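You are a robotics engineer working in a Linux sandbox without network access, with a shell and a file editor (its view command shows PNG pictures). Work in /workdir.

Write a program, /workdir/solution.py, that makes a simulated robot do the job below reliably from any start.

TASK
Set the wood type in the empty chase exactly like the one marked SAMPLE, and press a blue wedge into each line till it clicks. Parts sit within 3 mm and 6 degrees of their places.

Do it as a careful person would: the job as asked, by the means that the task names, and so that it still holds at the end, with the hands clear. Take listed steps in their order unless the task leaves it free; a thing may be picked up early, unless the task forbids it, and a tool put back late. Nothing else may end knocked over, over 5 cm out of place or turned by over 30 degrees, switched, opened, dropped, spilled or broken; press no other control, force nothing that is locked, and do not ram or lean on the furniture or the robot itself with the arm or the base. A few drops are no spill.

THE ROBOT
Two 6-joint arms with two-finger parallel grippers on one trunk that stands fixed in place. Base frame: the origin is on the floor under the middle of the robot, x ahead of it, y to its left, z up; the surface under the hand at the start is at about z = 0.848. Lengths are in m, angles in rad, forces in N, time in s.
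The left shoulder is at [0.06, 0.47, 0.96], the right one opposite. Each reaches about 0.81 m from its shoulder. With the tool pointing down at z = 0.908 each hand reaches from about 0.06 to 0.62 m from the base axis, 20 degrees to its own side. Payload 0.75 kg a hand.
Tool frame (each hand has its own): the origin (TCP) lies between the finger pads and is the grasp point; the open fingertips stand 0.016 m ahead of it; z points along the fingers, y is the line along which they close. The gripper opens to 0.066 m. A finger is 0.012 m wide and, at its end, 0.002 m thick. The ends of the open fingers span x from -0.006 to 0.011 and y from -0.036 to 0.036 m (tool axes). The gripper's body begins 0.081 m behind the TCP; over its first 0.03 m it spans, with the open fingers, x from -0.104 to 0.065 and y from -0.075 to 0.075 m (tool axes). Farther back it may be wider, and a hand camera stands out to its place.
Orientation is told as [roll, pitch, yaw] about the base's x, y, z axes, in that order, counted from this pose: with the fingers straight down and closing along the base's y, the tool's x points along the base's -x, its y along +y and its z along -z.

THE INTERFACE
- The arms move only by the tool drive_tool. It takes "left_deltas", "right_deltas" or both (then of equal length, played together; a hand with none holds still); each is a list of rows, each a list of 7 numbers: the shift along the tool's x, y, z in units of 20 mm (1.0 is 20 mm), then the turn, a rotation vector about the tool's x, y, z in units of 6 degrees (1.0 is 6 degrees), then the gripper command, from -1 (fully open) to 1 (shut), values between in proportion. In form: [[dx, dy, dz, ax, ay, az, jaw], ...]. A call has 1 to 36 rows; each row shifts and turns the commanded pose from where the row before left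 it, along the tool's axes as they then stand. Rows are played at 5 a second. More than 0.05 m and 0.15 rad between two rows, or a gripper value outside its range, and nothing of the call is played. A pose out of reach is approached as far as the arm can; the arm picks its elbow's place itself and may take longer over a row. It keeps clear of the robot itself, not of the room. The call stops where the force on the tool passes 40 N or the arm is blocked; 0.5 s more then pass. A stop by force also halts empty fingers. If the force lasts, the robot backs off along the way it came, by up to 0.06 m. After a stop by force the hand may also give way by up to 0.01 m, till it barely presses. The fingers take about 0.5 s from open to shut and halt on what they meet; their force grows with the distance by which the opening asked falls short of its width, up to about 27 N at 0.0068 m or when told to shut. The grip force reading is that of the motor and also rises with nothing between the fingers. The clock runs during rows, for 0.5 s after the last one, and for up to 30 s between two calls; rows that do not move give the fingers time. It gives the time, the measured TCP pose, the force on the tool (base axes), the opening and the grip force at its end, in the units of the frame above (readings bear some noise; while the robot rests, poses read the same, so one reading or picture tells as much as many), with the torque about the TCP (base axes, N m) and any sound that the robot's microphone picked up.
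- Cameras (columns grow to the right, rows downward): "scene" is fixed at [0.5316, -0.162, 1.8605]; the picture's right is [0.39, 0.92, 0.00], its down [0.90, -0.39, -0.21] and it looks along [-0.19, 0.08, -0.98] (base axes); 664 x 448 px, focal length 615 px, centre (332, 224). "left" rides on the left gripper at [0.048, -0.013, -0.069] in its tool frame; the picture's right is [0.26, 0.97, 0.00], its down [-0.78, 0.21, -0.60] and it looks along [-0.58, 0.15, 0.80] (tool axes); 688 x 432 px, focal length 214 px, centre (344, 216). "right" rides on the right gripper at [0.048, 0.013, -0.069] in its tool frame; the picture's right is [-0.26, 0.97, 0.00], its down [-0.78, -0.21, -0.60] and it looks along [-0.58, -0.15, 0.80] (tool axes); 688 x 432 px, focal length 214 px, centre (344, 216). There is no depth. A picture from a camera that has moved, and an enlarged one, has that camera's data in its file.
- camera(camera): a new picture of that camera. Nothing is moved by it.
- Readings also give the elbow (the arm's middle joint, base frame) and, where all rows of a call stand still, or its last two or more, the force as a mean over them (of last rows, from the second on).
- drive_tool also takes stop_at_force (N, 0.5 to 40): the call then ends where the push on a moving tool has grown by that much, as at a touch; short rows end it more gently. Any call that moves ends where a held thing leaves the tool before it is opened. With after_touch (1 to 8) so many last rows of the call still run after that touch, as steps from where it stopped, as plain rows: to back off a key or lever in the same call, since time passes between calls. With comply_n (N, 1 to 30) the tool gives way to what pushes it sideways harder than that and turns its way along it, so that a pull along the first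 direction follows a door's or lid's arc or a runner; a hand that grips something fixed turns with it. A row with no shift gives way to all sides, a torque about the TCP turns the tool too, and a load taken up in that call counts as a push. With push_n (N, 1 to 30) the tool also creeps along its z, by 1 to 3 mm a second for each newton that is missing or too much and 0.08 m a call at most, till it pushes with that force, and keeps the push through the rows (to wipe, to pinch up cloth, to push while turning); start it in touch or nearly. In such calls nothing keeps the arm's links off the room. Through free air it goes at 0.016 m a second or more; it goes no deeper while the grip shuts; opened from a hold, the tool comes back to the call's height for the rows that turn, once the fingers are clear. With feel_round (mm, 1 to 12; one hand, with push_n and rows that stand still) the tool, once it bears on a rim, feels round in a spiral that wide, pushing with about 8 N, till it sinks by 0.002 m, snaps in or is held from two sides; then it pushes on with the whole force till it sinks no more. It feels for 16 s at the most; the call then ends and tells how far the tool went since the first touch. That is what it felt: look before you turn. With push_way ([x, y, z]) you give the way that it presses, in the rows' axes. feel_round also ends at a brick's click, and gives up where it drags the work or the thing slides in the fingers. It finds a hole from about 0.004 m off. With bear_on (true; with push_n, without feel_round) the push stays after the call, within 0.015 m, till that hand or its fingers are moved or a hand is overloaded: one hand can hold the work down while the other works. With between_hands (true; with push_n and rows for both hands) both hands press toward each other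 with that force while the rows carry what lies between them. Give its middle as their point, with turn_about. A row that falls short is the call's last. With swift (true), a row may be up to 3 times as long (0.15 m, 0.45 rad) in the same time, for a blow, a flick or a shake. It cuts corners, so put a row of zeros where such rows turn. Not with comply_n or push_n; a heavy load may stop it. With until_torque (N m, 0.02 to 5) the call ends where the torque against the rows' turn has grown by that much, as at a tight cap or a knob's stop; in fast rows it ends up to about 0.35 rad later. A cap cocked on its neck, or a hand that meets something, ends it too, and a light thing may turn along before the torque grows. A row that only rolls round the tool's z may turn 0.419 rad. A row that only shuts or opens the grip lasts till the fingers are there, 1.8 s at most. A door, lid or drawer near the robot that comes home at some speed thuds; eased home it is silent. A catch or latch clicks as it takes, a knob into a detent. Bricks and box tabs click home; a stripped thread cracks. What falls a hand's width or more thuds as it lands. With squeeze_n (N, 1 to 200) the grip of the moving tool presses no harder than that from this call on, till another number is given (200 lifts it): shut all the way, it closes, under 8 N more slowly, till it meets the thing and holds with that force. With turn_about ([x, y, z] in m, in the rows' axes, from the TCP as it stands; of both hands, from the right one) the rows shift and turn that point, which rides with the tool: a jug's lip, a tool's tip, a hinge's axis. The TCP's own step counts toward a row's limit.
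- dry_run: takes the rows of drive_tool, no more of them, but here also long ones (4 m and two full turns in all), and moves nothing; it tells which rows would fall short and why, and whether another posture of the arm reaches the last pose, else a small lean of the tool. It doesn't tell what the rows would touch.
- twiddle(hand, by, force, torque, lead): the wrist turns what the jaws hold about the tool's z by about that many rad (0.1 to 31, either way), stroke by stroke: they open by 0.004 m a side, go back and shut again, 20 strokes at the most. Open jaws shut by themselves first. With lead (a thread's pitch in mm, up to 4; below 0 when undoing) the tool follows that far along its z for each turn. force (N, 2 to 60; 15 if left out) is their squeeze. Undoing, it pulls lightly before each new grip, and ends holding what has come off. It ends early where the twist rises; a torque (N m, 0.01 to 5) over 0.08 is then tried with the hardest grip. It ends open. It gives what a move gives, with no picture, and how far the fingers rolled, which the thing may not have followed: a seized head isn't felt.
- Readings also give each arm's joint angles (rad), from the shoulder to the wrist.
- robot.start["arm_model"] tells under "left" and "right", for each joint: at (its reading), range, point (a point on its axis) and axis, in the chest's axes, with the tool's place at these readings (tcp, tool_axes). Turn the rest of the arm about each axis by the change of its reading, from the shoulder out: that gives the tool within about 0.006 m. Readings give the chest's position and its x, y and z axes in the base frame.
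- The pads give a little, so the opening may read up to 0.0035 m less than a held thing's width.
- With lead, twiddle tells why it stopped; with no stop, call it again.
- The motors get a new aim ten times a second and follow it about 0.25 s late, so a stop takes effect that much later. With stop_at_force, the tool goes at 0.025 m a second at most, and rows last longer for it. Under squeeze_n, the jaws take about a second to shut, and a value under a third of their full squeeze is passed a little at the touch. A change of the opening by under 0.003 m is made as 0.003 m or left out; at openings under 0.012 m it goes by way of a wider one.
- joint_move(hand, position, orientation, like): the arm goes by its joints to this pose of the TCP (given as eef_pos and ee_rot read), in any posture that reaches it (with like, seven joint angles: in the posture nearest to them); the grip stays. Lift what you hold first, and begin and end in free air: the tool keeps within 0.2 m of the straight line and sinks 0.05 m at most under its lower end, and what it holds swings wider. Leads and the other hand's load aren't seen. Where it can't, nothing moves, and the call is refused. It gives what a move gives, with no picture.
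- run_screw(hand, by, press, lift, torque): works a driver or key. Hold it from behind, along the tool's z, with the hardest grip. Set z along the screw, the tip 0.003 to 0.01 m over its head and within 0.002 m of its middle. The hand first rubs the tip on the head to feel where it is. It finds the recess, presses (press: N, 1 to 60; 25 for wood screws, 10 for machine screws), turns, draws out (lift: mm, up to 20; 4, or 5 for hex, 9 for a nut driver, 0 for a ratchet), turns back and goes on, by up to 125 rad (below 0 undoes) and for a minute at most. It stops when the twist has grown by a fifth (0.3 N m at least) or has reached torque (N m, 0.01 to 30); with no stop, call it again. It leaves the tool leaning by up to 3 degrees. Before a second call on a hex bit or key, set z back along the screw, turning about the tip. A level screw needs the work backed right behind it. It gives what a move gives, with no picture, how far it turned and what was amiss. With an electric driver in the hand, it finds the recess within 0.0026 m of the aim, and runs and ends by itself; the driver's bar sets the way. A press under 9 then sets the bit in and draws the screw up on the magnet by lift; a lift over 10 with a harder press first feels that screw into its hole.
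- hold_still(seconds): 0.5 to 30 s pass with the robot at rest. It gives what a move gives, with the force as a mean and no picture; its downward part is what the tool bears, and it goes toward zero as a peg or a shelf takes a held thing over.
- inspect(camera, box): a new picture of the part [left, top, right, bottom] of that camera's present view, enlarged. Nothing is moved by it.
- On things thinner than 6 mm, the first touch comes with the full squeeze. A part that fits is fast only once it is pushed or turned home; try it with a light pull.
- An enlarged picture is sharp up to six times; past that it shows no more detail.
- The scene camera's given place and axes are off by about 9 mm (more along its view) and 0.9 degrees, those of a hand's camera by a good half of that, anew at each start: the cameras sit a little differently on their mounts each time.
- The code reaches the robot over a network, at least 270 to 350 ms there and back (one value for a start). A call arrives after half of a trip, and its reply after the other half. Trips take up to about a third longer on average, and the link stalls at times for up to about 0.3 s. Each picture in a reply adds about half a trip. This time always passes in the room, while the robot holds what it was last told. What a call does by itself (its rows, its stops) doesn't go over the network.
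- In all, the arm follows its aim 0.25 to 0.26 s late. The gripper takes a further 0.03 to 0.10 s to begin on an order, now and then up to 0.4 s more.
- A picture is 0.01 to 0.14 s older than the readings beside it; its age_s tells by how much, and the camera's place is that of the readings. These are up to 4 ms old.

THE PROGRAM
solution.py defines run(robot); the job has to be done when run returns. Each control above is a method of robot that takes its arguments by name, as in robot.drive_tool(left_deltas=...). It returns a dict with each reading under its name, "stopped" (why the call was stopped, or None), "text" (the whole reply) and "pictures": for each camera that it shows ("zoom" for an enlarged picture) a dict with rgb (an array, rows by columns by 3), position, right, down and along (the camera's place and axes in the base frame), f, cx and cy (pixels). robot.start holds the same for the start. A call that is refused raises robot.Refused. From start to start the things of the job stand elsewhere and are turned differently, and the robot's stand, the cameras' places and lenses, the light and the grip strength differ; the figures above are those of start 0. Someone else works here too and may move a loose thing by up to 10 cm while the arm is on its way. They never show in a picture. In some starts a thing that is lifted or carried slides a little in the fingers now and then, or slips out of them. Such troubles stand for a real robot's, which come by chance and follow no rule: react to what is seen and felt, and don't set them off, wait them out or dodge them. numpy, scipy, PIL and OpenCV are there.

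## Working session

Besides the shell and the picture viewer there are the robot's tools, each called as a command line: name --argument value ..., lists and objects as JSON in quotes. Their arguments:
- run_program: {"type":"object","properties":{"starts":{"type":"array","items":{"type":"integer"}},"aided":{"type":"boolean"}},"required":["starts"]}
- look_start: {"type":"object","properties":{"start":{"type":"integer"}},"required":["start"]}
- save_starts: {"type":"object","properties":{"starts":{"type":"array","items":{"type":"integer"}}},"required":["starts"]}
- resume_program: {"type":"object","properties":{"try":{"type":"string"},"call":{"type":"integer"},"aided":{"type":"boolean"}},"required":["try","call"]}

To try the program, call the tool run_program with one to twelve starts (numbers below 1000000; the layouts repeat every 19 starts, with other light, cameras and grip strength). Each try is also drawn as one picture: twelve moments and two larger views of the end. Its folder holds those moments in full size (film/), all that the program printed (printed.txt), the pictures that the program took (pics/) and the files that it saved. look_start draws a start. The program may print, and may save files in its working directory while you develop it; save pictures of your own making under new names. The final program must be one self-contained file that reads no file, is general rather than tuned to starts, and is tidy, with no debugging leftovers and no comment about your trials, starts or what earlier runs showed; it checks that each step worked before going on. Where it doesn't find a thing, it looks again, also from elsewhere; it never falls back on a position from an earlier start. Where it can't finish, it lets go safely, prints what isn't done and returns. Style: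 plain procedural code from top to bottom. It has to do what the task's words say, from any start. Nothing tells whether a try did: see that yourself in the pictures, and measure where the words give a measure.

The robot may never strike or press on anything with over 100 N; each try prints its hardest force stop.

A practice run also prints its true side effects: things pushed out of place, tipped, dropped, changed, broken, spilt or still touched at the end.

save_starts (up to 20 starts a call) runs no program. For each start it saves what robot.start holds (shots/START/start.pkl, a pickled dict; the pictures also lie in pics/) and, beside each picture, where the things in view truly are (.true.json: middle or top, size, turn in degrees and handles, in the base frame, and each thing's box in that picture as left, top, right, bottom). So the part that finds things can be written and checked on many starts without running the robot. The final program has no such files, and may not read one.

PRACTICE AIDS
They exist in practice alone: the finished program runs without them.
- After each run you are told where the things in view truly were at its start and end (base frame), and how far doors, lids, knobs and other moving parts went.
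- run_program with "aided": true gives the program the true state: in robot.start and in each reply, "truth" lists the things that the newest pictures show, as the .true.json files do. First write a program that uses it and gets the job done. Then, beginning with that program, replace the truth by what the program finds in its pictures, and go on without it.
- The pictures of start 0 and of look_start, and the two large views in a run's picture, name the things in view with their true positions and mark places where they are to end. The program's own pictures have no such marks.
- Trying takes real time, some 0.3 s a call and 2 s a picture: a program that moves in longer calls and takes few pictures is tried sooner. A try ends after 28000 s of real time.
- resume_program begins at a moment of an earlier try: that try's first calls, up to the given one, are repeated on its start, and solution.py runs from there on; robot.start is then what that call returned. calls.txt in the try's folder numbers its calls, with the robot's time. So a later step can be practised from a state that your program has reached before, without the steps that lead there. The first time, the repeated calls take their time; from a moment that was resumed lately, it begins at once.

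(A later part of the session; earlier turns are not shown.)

```bash
cd /workdir && wc -l src/*.py && cat src/p1_base.py src/p2_scene.py
```

```text
  516 src/p1_base.py
  452 src/p2_scene.py
  280 src/p3_arm.py
  183 src/p4_work.py
  278 src/p5_hand.py
 1709 total
"""Copy the SAMPLE forme into the empty chase and lock each line with a wedge.

The scene camera reads the sample and lists the loose parts. The hand cameras measure each
part and the chase from close by. After every step the table is looked over again, and the
next step is chosen from what is seen; run() at the end of the file is that loop.

Poses are 4x4 matrices in the base frame. A part's or a chase's own frame stands under its
middle, with x along the line of type and z up. A "thing" or "part" is a pair of a model and
its pose, a "doubt" is a covariance, and "screens" are things that may hide what is looked at.
"""
from types import SimpleNamespace

import cv2
import numpy as np
from scipy import ndimage
from scipy.spatial.transform import Rotation

# The arms. ARM_ERRORS are the spreads of the errors of six joints, the scene frame and the tool.
SIDE = {"left": 1.0, "right": -1.0}
DOWN = np.diag([-1.0, 1.0, -1.0])
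UPPER_ARM = np.array([0.0595, 0.0, 0.3])
FOREARM = 0.3
HAND = 0.1998
JOINT_LIMITS = np.array([(-3.0, -1.75, 0.41, -3.0, 0.1, -3.02), (3.0, 1.2, 3.0, 3.0, 2.17, 3.02)])
FRICTION = np.array([0.003, 0.017, 0.007, 0.003, 0.004, 0.004])
STIFFNESS = np.array([100.0, 135.0, 200.0, 80.0, 80.0, 10.0])
ARM_ERRORS = (0.008, 0.008, 0.008, 0.015, 0.015, 0.015, 0.014, 0.014, 0.012, 0.015,
              0.003, 0.003, 0.003, 0.04, 0.04, 0.04)

# The gripper, in the tool frame.
FINGERTIP = np.array([0.005, 0.0, 0.0142])
PAD = FINGERTIP - [0.0, 0.0, 0.004]
FINGER_CORNERS = np.array([(0, -0.003, 0.014), (0.01, -0.003, 0.014), (0, 0.001, 0.014), (0.01, 0.001, 0.014),
                           (-0.003, 0.007, 0.002), (0.013, 0.007, 0.002)])
HAND_CORNERS = np.array([(x, side * y, z) for side in (-1, 1)
                         for x, y, z in ((-0.107, 0.025, -0.095), (0.062, 0.025, -0.057), (0.0, 0.075, -0.081))])

# Sizes of the chases, the type and the wedges.
CHASE_SIZE = np.array([0.1791, 0.1626, 0.016])
CHASE_FLOOR = 0.006
LINE_LENGTH = 0.1515
LINE_WIDTH = 0.031
LINES = (0.052, 0.0, -0.052)
BODY = 0.030
BLOCK_HEIGHT = 0.020
RELIEF = 0.003
WEDGE_WIDTH, WEDGE_HEIGHT = 0.016, 0.022
WEDGE = ((0.0112, 0.0277, 0.0), (WEDGE_WIDTH, BODY, 0.007), (WEDGE_WIDTH, BODY, WEDGE_HEIGHT))
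TRAY_FLOOR = 0.004

# The table is searched round this point, at this height till its own has been measured.
WORK_MIDDLE = (0.45, 0.0)
TABLE_HEIGHT = 0.85

WOOD, DARK, RED, BLUE, GREEN = range(5)
SQUARE = np.array([(-0.5, -0.5, 0), (0.5, -0.5, 0), (0.5, 0.5, 0), (-0.5, 0.5, 0)])
GRAIN = 0.00025
SLACK = 0.0008
TINY = 1e-5
MOST_STEPS = 150
MOST_SETBACKS = 12


def require(condition, trouble):
    """Give up the present step unless the condition holds."""
    if not condition:
        raise RuntimeError(trouble)


# ---------------------------------------------------------------- geometry

def frame(rotation=np.eye(3), position=(0.0, 0.0, 0.0)):
    pose = np.eye(4)
    pose[:3, :3] = rotation
    pose[:3, 3] = position
    return pose


def shift(x, y, z):
    return frame(position=(x, y, z))


def turn(axis, angle):
    i, j = {"x": (1, 2), "y": (2, 0), "z": (0, 1)}[axis]
    pose = np.eye(4)
    pose[i, i] = pose[j, j] = np.cos(angle)
    pose[j, i] = np.sin(angle)
    pose[i, j] = -pose[j, i]
    return pose


def inverse(pose):
    return frame(pose[:3, :3].T, -pose[:3, :3].T @ pose[:3, 3])


def carry(pose, points):
    return np.asarray(points) @ pose[:3, :3].T + pose[:3, 3]


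def from_twist(twist):
    return frame(cv2.Rodrigues(np.array(twist[3:6], float))[0], twist[:3])


def to_twist(pose):
    return np.r_[pose[:3, 3], Rotation.from_matrix(pose[:3, :3]).as_rotvec()]


def unit(vectors):
    return vectors / np.maximum(np.linalg.norm(vectors, axis=-1, keepdims=True), 1e-12)


def ramp(values, low, high):
    return np.clip((values - low) / (high - low), 0.0, 1.0)


def spaced(start, end, step):
    count = max(2, int(round(np.linalg.norm(np.subtract(end, start)) / step)))
    return np.linspace(start, end, 2 * count + 1)[1::2]


def yaw_of(pose):
    return np.arctan2(pose[1, 0], pose[0, 0])


def distance(a, b):
    return np.linalg.norm(a[:3, 3] - b[:3, 3])


def spread_of(*sigmas):
    return np.diag(np.square(sigmas))


def spread_about(pivot, *sigmas):
    """The covariance of a pose that is uncertain by sigmas along and about the axes of a pivot fixed to it."""
    slopes = np.array([to_twist(pivot @ from_twist(nudge) @ inverse(pivot)) for nudge in TINY * np.eye(6)]).T / TINY
    return slopes @ spread_of(*sigmas) @ slopes.T


def shoulder(hand):
    return np.array([0.06, 0.47 * SIDE[hand], 0.96])


def forward(hand, q):
    return (shift(*shoulder(hand)) @ turn("z", q[0]) @ turn("y", q[1]) @ shift(*UPPER_ARM)
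            @ turn("y", q[2]) @ shift(0, 0, FOREARM)
            @ turn("z", q[3]) @ turn("y", q[4]) @ turn("z", q[5]) @ shift(0, 0, HAND))


def joints_for(hand, tools):
    """Joint angles for one tool pose or a stack of them. Beyond its reach the arm points toward the pose."""
    x, y, z = np.moveaxis(tools[..., :3, 3] - HAND * tools[..., :3, 2] - shoulder(hand), -1, 0)
    upper, crank = np.linalg.norm(UPPER_ARM), np.arctan2(UPPER_ARM[0], UPPER_ARM[2])
    bend = np.arccos(np.clip((x * x + y * y + z * z - upper ** 2 - FOREARM ** 2) / (2 * upper * FOREARM), -1, 0.972))
    waist = np.arctan2(y, x)
    pitch = np.arctan2(np.hypot(x, y), z) - np.arctan2(FOREARM * np.sin(bend), upper + FOREARM * np.cos(bend)) + bend
    ahead = np.stack([np.cos(waist) * np.sin(pitch), np.sin(waist) * np.sin(pitch), np.cos(pitch)], axis=-1)
    aside = np.stack([-np.sin(waist), np.cos(waist), np.zeros_like(waist)], axis=-1)
    rest = np.stack([np.cross(aside, ahead), aside, ahead], axis=-2) @ tools[..., :3, :3]
    wrist = (np.arctan2(rest[..., 1, 2], rest[..., 0, 2]), np.arccos(np.clip(rest[..., 2, 2], -1, 1)),
             np.arctan2(rest[..., 2, 1], -rest[..., 2, 0]))
    return np.stack([waist, pitch - bend - crank, bend + crank, *wrist], axis=-1)


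# ---------------------------------------------------------------- models of the things

def edge_rows(start, end, first, second, step):
    """Samples of an edge: place, direction and the normals of the two faces that meet there."""
    way = unit(np.subtract(end, start))
    return [(point, way, first, second) for point in spaced(start, end, step)]


def solid(levels, colour, step):
    """A convex body through level rectangles, each given by width, depth and height, from the foot up."""
    rings = [SQUARE * [width, depth, 0] + [0, 0, height] for width, depth, height in levels]
    faces = [rings[0][::-1], rings[-1]]
    faces += [(low[k - 1], low[k], high[k], high[k - 1]) for low, high in zip(rings, rings[1:]) for k in range(4)]
    borders, skin = {}, []
    for a, b, c, d in faces:
        normal = unit(np.cross(b - a, c - b))
        borders.update({(tuple(start), tuple(end)): normal for start, end in ((a, b), (b, c), (c, d), (d, a))})
        for start, end in zip(spaced(a, d, step), spaced(b, c, step)):
            skin += [(point, normal) for point in spaced(start, end, step)]
    edges = [row for start, end in borders if start < end
             for row in edge_rows(start, end, borders[start, end], borders[end, start], step)]
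    corners = np.vstack(rings)
    size = np.ptp(corners, axis=0)
    model = SimpleNamespace(edges=np.array(edges), skin=np.array(skin), paint=np.full(len(skin), colour),
                            colour=colour, size=size, middle=size * [0, 0, 0.5], step=step, marks=np.zeros((0, 3)),
                            corners=corners, symmetric=True, glyph=None)
    model.kind = model.faceless = model
    return model


def box(width, depth, height, colour, step):
    return solid([(width, depth, 0), (width, depth, height)], colour, step)


def under_glyph(model, points):
    cells = np.clip((points[:, :2] + model.size[:2] / 2) / GRAIN, 0, np.array(model.glyph.mask.shape) - 1).astype(int)
    return model.glyph.mask[cells[:, 0], cells[:, 1]]


def block_model(glyph, width):
    """A block with its raised glyph. Its faceless twin stands for it while it lies toppled."""
    model = box(width, BODY, BLOCK_HEIGHT, WOOD, 0.0015)
    model.glyph, model.symmetric = glyph, np.abs(glyph.shape - np.rot90(glyph.shape, 2)).mean() < 0.1
    inked = under_glyph(model, model.skin[:, 0]) & (model.skin[:, 1, 2] > 0.5)
    rim = model.skin[inked, 0] + [0, 0, RELIEF / 2]
    walls = [(point + way * model.step / 2, way) for way in np.array([(1, 0, 0), (0, 1, 0), (-1, 0, 0), (0, -1, 0)])
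             for point in rim[~under_glyph(model, rim + way * model.step)]]
    model.paint[inked] = glyph.colour
    model.skin[inked, 0, 2] += RELIEF
    model.skin, model.paint = np.vstack([model.skin, walls]), np.r_[model.paint, np.full(len(walls), glyph.colour)]
    sides = model.skin[:, 1, 2] < 0.5
    model.faceless = SimpleNamespace(**dict(vars(model), skin=model.skin[sides], paint=model.paint[sides]))
    return model


def chase_bars():
    """The chase as boxes: the bars beside its lines, its two ends and its floor."""
    length, width, height = CHASE_SIZE
    walls = np.sort(np.r_[np.add.outer(LINES, [-LINE_WIDTH / 2, LINE_WIDTH / 2]).ravel(), -width / 2, width / 2])
    end = box((length - LINE_LENGTH) / 2, width, height, DARK, 0.1)
    return ([(box(length, b - a, height, DARK, 0.1), shift(0, (a + b) / 2, 0)) for a, b in walls.reshape(-1, 2)]
            + [(end, shift(side * (length + LINE_LENGTH) / 4, 0, 0)) for side in (-1, 1)]
            + [(box(length, width, CHASE_FLOOR, DARK, 0.1), frame())])


def chase_model():
    """The dark frame with the rims and floors of its three lines and its white label."""
    model = box(*CHASE_SIZE, DARK, 0.004)
    top, up = CHASE_SIZE[2], np.array([0.0, 0.0, 1.0])
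    label_middle, label_size = np.array([0, -0.0743, top]), np.array([0.0702, 0.0117, 1])
    edges = []
    for y in LINES:
        rim = SQUARE * [LINE_LENGTH, LINE_WIDTH, 0] + [0, y, top]
        for start, end in zip(rim, np.roll(rim, -1, axis=0)):
            inward, depth = unit(np.cross(up, end - start)), up * (top - CHASE_FLOOR)
            edges += edge_rows(start, end, up, inward, model.step)
            edges += edge_rows(start - depth, end - depth, inward, inward, 2 * model.step)
    label = SQUARE * label_size + label_middle
    for start, end in zip(label, np.roll(label, -1, axis=0)):
        edges += edge_rows(start, end, up, up, model.step)
    model.edges = np.vstack([model.edges, edges])
    points = model.skin[:, 0]
    on_label = np.all(np.abs(points - label_middle) < label_size / 2, axis=1) & (points[:, 2] == top)
    in_line = (np.abs(points[:, 0]) < LINE_LENGTH / 2) & (np.abs(points[:, 1:2] - LINES).min(axis=1) < LINE_WIDTH / 2)
    model.marks, model.bars = points[on_label], chase_bars()
    model.skin, model.paint = model.skin[~on_label & ~in_line], model.paint[~on_label & ~in_line]
    return model


def finger_model(opening):
    """The outline of the two fingertips as the hand's own camera sees it, in the tool frame."""
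    outline = np.array([(-0.0089, 0.0025, -0.011), (0.0, 0.0, 0.0142), (0.010, 0.0, 0.0142),
                        (0.010, 0.0017, 0.0142), (0.015, 0.0130, -0.011)])
    edges = []
    for side in (-1, 1):
        points = (outline + [0, opening / 2, 0]) * [1, side, 1]
        for start, end in zip(points, points[1:]):
            edges += [(point, side * unit(end - start)) for point in spaced(start, end, 0.001)]
    return np.array(edges)


def clearance(points, things):
    """How far points lie outside the nearest of the things, each taken as a box."""
    room = np.full(points.shape[:-1], 1.0)
    for model, pose in things:
        room = np.minimum(room, (np.abs(carry(inverse(pose), points) - model.middle) - model.size / 2).max(axis=-1))
    return room


def middle_of(model, pose):
    return carry(pose, model.middle)


def near(point, things, reach):
    return [thing for thing in things if clearance(point, [thing]) < reach]


def probes(model, eye):
    """Points seen from the eye, the colour to look for at each and whether it should be there."""
    to_eye = unit(eye - model.skin[:, 0])
    share, paint = np.sum(to_eye * model.skin[:, 1], axis=1), model.paint.copy()
    seen = share > 1e-3
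    if model.glyph:
        over = model.skin[:, 0, 2:] - BLOCK_HEIGHT
        passing = model.skin[:, 0] + to_eye * over / np.maximum(-to_eye[:, 2:], 1e-6)
        seen &= (over[:, 0] < 1e-6) | np.any(np.abs(passing[:, :2]) > model.size[:2] / 2, axis=1)
        face = np.flatnonzero(seen & (model.skin[:, 1, 2] > 0.5))
        for rise in (RELIEF / 2, RELIEF):
            behind_relief = under_glyph(model, model.skin[face, 0] + rise * to_eye[face] / share[face, None])
            paint[face[behind_relief]] = model.glyph.colour
    place, _, first, second = model.edges.transpose(1, 0, 2)
    outer = np.sum((eye - place) * first, axis=1) * np.sum((eye - place) * second, axis=1) < 0
    outer &= np.any(np.abs(place[:, :2]) > model.size[:2] / 2 - 0.005, axis=1)
    beside = [(place + k * model.step * unit(first + second))[outer] for k in (1, 2)]
    beside = np.vstack(beside + [model.marks])
    count = len(beside)
    return (np.vstack([model.skin[seen, 0], beside]), np.r_[paint[seen], np.full(count, model.colour)],
            np.r_[share[seen], -np.ones(count)])


# ---------------------------------------------------------------- pictures

def colour_maps(rgb):
    """How much each pixel looks like wood, dark grey, red, blue and green, from 0 to 1."""
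    smooth = cv2.GaussianBlur(rgb.astype(np.float32) / 255, (0, 0), 0.7)
    hue, sat, value = cv2.split(cv2.cvtColor(smooth, cv2.COLOR_RGB2HSV))
    warm = (hue > 15) & (hue < 55) & (sat > 0.3) & (value > 0.3)
    tint = hue - 14 * (sat - 0.6)
    table_tint = float(np.median(np.r_[tint[warm & (tint < 31) & (sat > 0.55)], np.full(2000, 25.5)]))
    value /= np.percentile(np.r_[value[warm], np.full(200, 0.6)], 75)
    green = ramp(sat, 0.12, 0.22) * ramp(np.abs(hue - 135), 50, 35)
    vivid = sat + 0.2 * ramp(value, 0.6, 0.9) + 0.22 * ramp(hue, 224, 204)
    return cv2.merge([
        ramp(tint - table_tint, 2.5, 6.5) * ramp(hue, 80, 60) * ramp(sat, 0.15, 0.28) * ramp(value, 0.12, 0.2),
        ramp(value, 0.8, 0.6) * ramp(sat * value, 0.22, 0.14) * (1 - green),
        ramp(np.abs(hue - 180), 161, 168) * ramp(sat, 0.3, 0.45),
        ramp(np.abs(hue - 211), 29, 21) * ramp(vivid, 0.48, 0.58) * ramp(value, 0.08, 0.15),
        green])


def view_of(picture):
    axes = Rotation.from_matrix(np.column_stack([picture["right"], picture["down"], picture["along"]]))
    rgb = np.asarray(picture["rgb"])
    return SimpleNamespace(rgb=rgb, maps=colour_maps(rgb), f=picture["f"],
                           tones=cv2.GaussianBlur(np.sqrt(rgb.astype(np.float32) + 20), (0, 0), 0.7),
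                           centre=np.array([picture["cx"], picture["cy"]]) - 0.5,
                           pose=frame(axes.as_matrix(), picture["position"]), tool=None, opening=None)
< truncated lines 338-686 >
...in zip(poses, sides[:, k])]
    readings = []
    for quarter, pose in enumerate(poses):
        right, back, left, front = np.roll(sides, -quarter)
        glyphs = read_glyphs(view, pose @ shift((right - left) / 2, (back - front) / 2, 0), left + right)
        readings += [(glyph, left + right, back + front, yaw_of(pose)) for glyph in glyphs]
    return readings


def tell_chases(job, wide):
    """The poses of the sample, which is full of type, and of the empty chase."""
    full = empty = None
    for rough in find_chases(job, wide):
        if full is None or empty is None:
            view = scene_view(job, rough[:3, 3], 0.27)
            pose, fit = fit_chase_either_way(job, view, rough, 0.015)
            if fit > 0.8 and min(wood_share(view, pose, y) for y in LINES) > 0.1:
                full = pose
            elif fit > 0.8:
                empty = pose
    require(full is not None and empty is not None, "the two chases are not in sight")
    return full, empty


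def kind_for(glyph, readings, kinds):
    """The model of the tray's block that bears a glyph. Kinds keeps those made so far, by their reading."""
    gaps = [glyph_gap(glyph, other) + 40 * abs(body - BODY) for other, _, body, _ in readings]
    best = int(np.argmin(gaps))
    note("glyph", best, readings[best][1] * 1e3, readings[best][2] * 1e3, np.sort(gaps)[:5] * 100, np.sort([glyph_gap(readings[best][0], readings[k][0]) for k in kinds])[:2] * 100)
    require(gaps[best] < 0.25, "a letter of the sample is not on the tray")
    best = next(k for k in [*kinds, best] if glyph_gap(readings[k][0], readings[best][0]) < 0.12)
    return kinds.setdefault(best, block_model(*readings[best][:2]))


def lay_out(models, y, wedge_end):
    """The slots of a line that these parts fill, from its closed end on."""
    widths = np.array([model.size[0] for model in models])
    require(abs(widths.sum() - LINE_LENGTH) < 0.008, "a line of the sample was misread")
    widths += (LINE_LENGTH - 0.001 - widths.sum()) / len(widths)
    places = wedge_end * (np.cumsum(widths) - widths / 2 - LINE_LENGTH / 2)
    return [SimpleNamespace(model=model, place=shift(x, y, CHASE_FLOOR), way=wedge_end,
                            seated=False, filled=False, locked=False, setbacks=0)
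            for model, x in zip(models, places)]


def read_sample(job, wide):
    """Find both chases, read the sample and note, line by line, which kind of part goes where."""
    job.sample, job.chase = tell_chases(job, wide)
    job.table = job.chase[2, 3]
    texts = [read_line(job, job.sample @ shift(0, y, CHASE_FLOOR)) for y in LINES]

    find_tray(job, wide)
    view = scene_view(job, job.tray, 0.38)
    readings = [reading for point, on_tray in find_lumps(view, job.tray, []) if on_tray
                for reading in read_block(scene_view(job, point, 0.12), point)]
    require(readings, "there is no type on the tray")

    wedge, kinds = solid(WEDGE, BLUE, 0.0015), {}
    job.lines = [lay_out([kind_for(glyph, readings, kinds) for glyph in glyphs] + [wedge], y, wedge_end)
                 for y, (glyphs, wedge_end) in zip(LINES, texts)]
    job.kinds = [wedge, *kinds.values()]
    job.upright = np.angle(sum(np.exp(1j * readings[k][3]) for k, model in kinds.items() if not model.symmetric))


def parts_set(job):
    return [(slot.model, job.chase @ slot.place) for line in job.lines for slot in line if slot.filled]


def parts_known(job):
    return [(slot.model, job.sample @ slot.place) for line in job.lines for slot in line] + parts_set(job) + job.loose


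def follow_chase(job, wide):
    """Measure the chase anew, wherever it has got to. Gives a close view of it."""
    view = scene_view(job, job.chase[:3, 3], 0.25)
    pose, fit = fit_chase(job, view, job.chase, TINY)
    if fit < 0.8:
        note("CHASE LOST", fit)
        rough = min(find_chases(job, wide), key=lambda rough: distance(rough, job.chase), default=job.chase)
        view = scene_view(job, rough[:3, 3], 0.25)
        pose, fit = fit_chase_either_way(job, view, rough, TINY)
    note("chase", pose[:3, 3] * 1e3, np.degrees(yaw_of(pose)), fit)
    require(fit > 0.75, "the chase is not in sight")
    job.chase = pose
    return view


def is_there(job, view, model, pose, screens=(), least=0.86):
    """Whether the picture shows this very kind of part at the pose, the right way round."""
    own = likeness(view, model, pose, screens, SLACK)
    if pose[2, 2] < 0.95:
        return own > least - 0.06
    rival = max(likeness(view, kind, pose @ turn("z", yaw), screens, SLACK) for kind in job.kinds for yaw in (0, np.pi)
                if kind is not model or (yaw and not model.symmetric))
    if own < max(0.9, rival - 0.005):
        note("doubt", model.size[0] * 1e3, own, rival)
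    return own > max(least, rival - 0.02)


def leniency(setbacks):
    """How much poorer a match will do after so many setbacks."""
    return 0.02 * np.clip(setbacks - 1, 0, 4)


def is_set(job, view, slot):
    """Whether the picture shows a slot's part in its place."""
    place = job.chase @ slot.place
    screens = [other for other in parts_set(job) if 0.001 < distance(other[1], place) < 0.04]
    pose = max((place @ shift(x, y, 0) for x in np.linspace(-0.0025, 0.0025, 9) for y in (-0.0008, 0, 0.0008)),
               key=lambda pose: likeness(view, slot.model, pose, screens))
    least = 0.86 - leniency(slot.setbacks) if slot.model.glyph else 0.94 - leniency(slot.setbacks - 3)
    note("check" if is_there(job, view, slot.model, pose, screens, least) else "UNSOUND", to_twist(inverse(place) @ pose) * 1e3, slot.model.size[0] * 1e3, likeness(view, slot.model, pose, screens, SLACK))
    return is_there(job, view, slot.model, pose, screens, least)


def check_lines(job, view):
    """Till its line is locked, a part that was seated counts as set only while it is seen in its slot.

    Parts that follow an emptied slot have to come out again.
    """
    for line in job.lines:
        for k, slot in enumerate(line):
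            slot.seated = all(other.seated for other in line[:k + 1])
            slot.filled = line[-1].locked or (slot.seated and is_set(job, view, slot))


def in_chase(chase, point, margin=0.0):
    return np.all(np.abs(carry(inverse(chase), point)[:2]) < CHASE_SIZE[:2] / 2 + margin)


def is_stray(job, part):
    """Whether a loose part is not upright, or lies on a chase or on other parts."""
    pose = part[1]
    return pose[2, 2] < 0.9999 or pose[2, 3] > job.table + TRAY_FLOOR + 0.001


def solids(job):
    """All that a part may lie on or a finger may meet."""
    bars = [(bar, chase @ place) for chase in (job.chase, job.sample) for bar, place in job.frame.bars]
    return parts_known(job) + bars


def let_rest(job, view, model, pose):
    """Slide a pose along the line of sight to the lowest place where it cuts into nothing."""
    middle = middle_of(model, pose)
    points = middle + (carry(pose, model.edges[::2, 0]) - middle) * [0.8, 0.8, 1]
    ray = view.pose[:3, 3] - middle
    slides = np.outer(job.table + np.arange(0, 0.04, 0.001) - points[:, 2].min(), ray / ray[2])
    room = clearance(points + slides[:, None] + [0, 0, 0.0005], near(middle, solids(job) + [job.slab], 0.04))
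    return shift(*slides[np.argmax(room.min(axis=1) > 0)]) @ pose


def match(view, model, start, sigmas, screens):
    """Fit a part near a pose that is uncertain by sigmas in the base's axes: (score, model, pose)."""
    doubt = spread_about(frame(start[:3, :3].T, model.middle), *sigmas)
    start = fit_colours(view, start, doubt, [(model, start)], screens)
    pose, fit = locate(view, model, [start], doubt, screens, (5, 3, 2))
    hidden = 1 - in_sight(view, carry(pose, model.skin[::7, 0]), screens).mean()
    score = (fit + 3 * likeness(view, model, pose, screens, SLACK)) / 4 - ramp(hidden, 0.5, 1.5)
    if not model.glyph:
        score += 0.03 - 0.1 * unevenness(view, model, pose, screens)
    return score, model, pose


def best_of(matches):
    return max(matches, key=lambda found: found[0])


def match_standing(job, view, point, screens):
    """The best match of an upright part near a point."""
    pose = shift(*point) @ turn("z", job.upright)
    for quarters, slack, swing in ((1, 0.004, 0.8), (4, 0.001, 0.08)):
        sigmas = slack, slack, TINY, TINY, TINY, swing
        score, model, pose = best_of(match(view, kind, pose @ turn("z", quarter * np.pi / 2), sigmas, screens)
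                                     for kind in job.kinds for quarter in range(quarters))
        pose = let_rest(job, view, model, pose)
    known = yaw_of(job.last_put) if distance(job.last_put, pose) < 0.02 else job.upright
    return score, model, pose @ turn("z", np.pi * (model.symmetric and np.cos(yaw_of(pose) - known) < 0))


def match_toppled(view, kind, middle, screens):
    """The best match of a part of this kind that has fallen over or, if that fits clearly better, leans."""
    flat, leaning = [], []
    for tip in (frame(), turn("x", np.pi / 2), turn("y", np.pi / 2), turn("x", np.pi)):
        model = kind if tip[2, 2] > 0.5 else kind.faceless
        for yaw in np.arange(8) * np.pi / 4:
            start = shift(*middle) @ turn("z", yaw) @ tip @ shift(*-model.middle)
            leaning.append(match(view, model, start, (0.003, 0.003, TINY, 0.15, 0.15, 0.3), screens))
            if tip[2, 2] < 0.5:
                flat.append(match(view, model, start, (0.003, 0.003, TINY, TINY, TINY, 0.3), screens))
    leaning.sort(key=lambda found: -found[0])
    leaning += [match(view, *found[1:], (0.001, 0.001, TINY, 0.2, 0.2, 0.1), screens) for found in leaning[:8]]
    leaning = [(score - (0.07 if pose[2, 2] > 0.95 else 0.035), model, pose) for score, model, pose in leaning]
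    return best_of(flat + leaning)


def relief_shown(view, model, pose, screens):
    """How plainly the picture shows a block's raised glyph: above 0 if it does, 0 if it is hidden."""
    points, paint, weight = probes_in_view(view, [(model, pose)], screens)
    ink, wood = (colours_at(view.maps, *project(view, points).T, colour) for colour in (model.glyph.colour, WOOD))
    share = weight * (paint == model.glyph.colour) / max(np.abs(weight).sum(), 1)
    return (ink * (1 - wood) - 0.35) @ share / (share.sum() + 0.01)


def tell_top(job, view, kind, pose, screens):
    """Of the poses in which a block has much the same outline as in this one, the likeliest."""
    pivot = shift(*kind.middle)
    doubt = spread_about(pivot, 0.001, 0.001, 0.001, 0.02, 0.02, 0.02)
    expected = job.last_put if distance(job.last_put @ pivot, pose @ pivot) < 0.025 else pose
    ways = [pose @ pivot @ turn("y", tips * np.pi / 2) @ turn("z", turns * np.pi / 2) @ inverse(pivot)
            for tips in range(4) for turns in range(4)]
    scores = 0.01 * whim(job, len(ways))
    for k, way in enumerate(ways):
        seen, fit = locate(view, kind, [way], doubt, screens, (5, 3, 2))
        scores[k] += fit + 0.15 * relief_shown(view, kind, seen, screens) + 0.004 * np.sum((way * expected)[:3, :3])
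    return ways[scores.argmax()]


def identify(job, view, point):
    """The part not yet known that lies at a point, as (model, pose), or None."""
    screens = near(point, parts_known(job), 0.04)
    score, model, pose = match_standing(job, view, point, screens)
    first = score
    if score < 0.93 or not model.glyph:
        toppled = [match_toppled(view, kind, middle_of(model, pose), screens)
                   for kind in missing(job) if kind.colour == model.colour]
        better = [found for found in toppled if found[0] > max(0.89, score + (0.02 if model.glyph else 0.01))]
        if better:
            score, model, pose = best_of(better)
            pose = let_rest(job, view, model, tell_top(job, view, model.kind, pose, screens) if model.glyph else pose)
    part = model.kind if pose[2, 2] > 0.5 else model.kind.faceless, pose
    behind = carry(pose, model.skin[::7, 0])
    behind += 0.1 * unit(behind - view.pose[:3, 3])
    fresh = in_sight(view, behind, [other for other in screens if other[0].colour == model.colour]).mean() > 0.3
    wanted = not is_stray(job, part) or is_missing(job, model.kind)
    note("identify", model.size[0] * 1e3, pose[:3, 3] * 1e3, np.degrees(yaw_of(pose)), pose[2, :3], np.array([first, score]) * 100, fresh, wanted, view=(view, *part, screens))
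    return part if score > 0.85 - leniency(job.setbacks) / 2 and fresh and wanted else None


def is_missing(job, kind):
    """Whether fewer parts of a kind are at hand than are still needed."""
    at_hand = [model for model, _ in job.loose] + [arm.load for arm in job.arms.values() if arm.load]
    needed = sum(slot.model is kind and not slot.filled for line in job.lines for slot in line)
    return needed > sum(model.kind is kind for model in at_hand)


def missing(job):
    return [kind for kind in job.kinds if is_missing(job, kind)]


def find_changes(job, wide):
    """Points of the table that look different since all the parts were last at hand, the plainest first."""
    plane = shift(*WORK_MIDDLE, job.table + TRAY_FLOOR)
    points = carry(plane, top_view(wide, plane, 0.4, 0.8, 0.002)[1])
    pixels = project(wide, points + [0, 0, BLOCK_HEIGHT])
    change = np.abs(sample(wide.maps - job.before.maps, pixels)[..., [WOOD, BLUE]]).sum(axis=2)
    change, found = ndimage.gaussian_filter(change * in_picture(wide, pixels), 4), []
    while change.max() > 0.15 and len(found) < 8:
        found.append(points[np.unravel_index(change.argmax(), change.shape)])
        change[np.linalg.norm(points - found[-1], axis=2) < 0.025] = 0
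    return found


def examine(job, points, close_view):
    """Look closely at one point after another for as long as parts are missing."""
    for point in points:
        if missing(job) and not near(point + [0, 0, BLOCK_HEIGHT / 2], parts_known(job), 0.002):
            part = identify(job, close_view(point), point)
            job.loose += [part] if part else []


def survey(job):
    """Look the table over: where the tray and the chase are, what is set and what lies loose."""
    wide = scene_view(job)
    job.before = job.before or wide
    find_tray(job, wide)
    view = follow_chase(job, wide)
    check_lines(job, view)
    on_chase = [point for point, _ in find_lumps(view, job.chase[:3, 3] + [0, 0, CHASE_FLOOR], parts_set(job))
                if in_chase(job.chase, point)]
    view = scene_view(job, job.tray, 0.38)
    job.loose = [part for part in job.loose if not is_stray(job, part) and is_there(job, view, *part)]
    for elsewhere in ([], on_chase + find_changes(job, wide)):
        on_tray = [point for point, inside in find_lumps(view, job.tray, job.loose) if inside]
        examine(job, elsewhere + on_tray, lambda point: scene_view(job, point, 0.12))
    if not missing(job) and not any(is_stray(job, part) for part in job.loose):
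        job.before = wide
    note("survey", len(job.loose), "missing", len(missing(job)))
```

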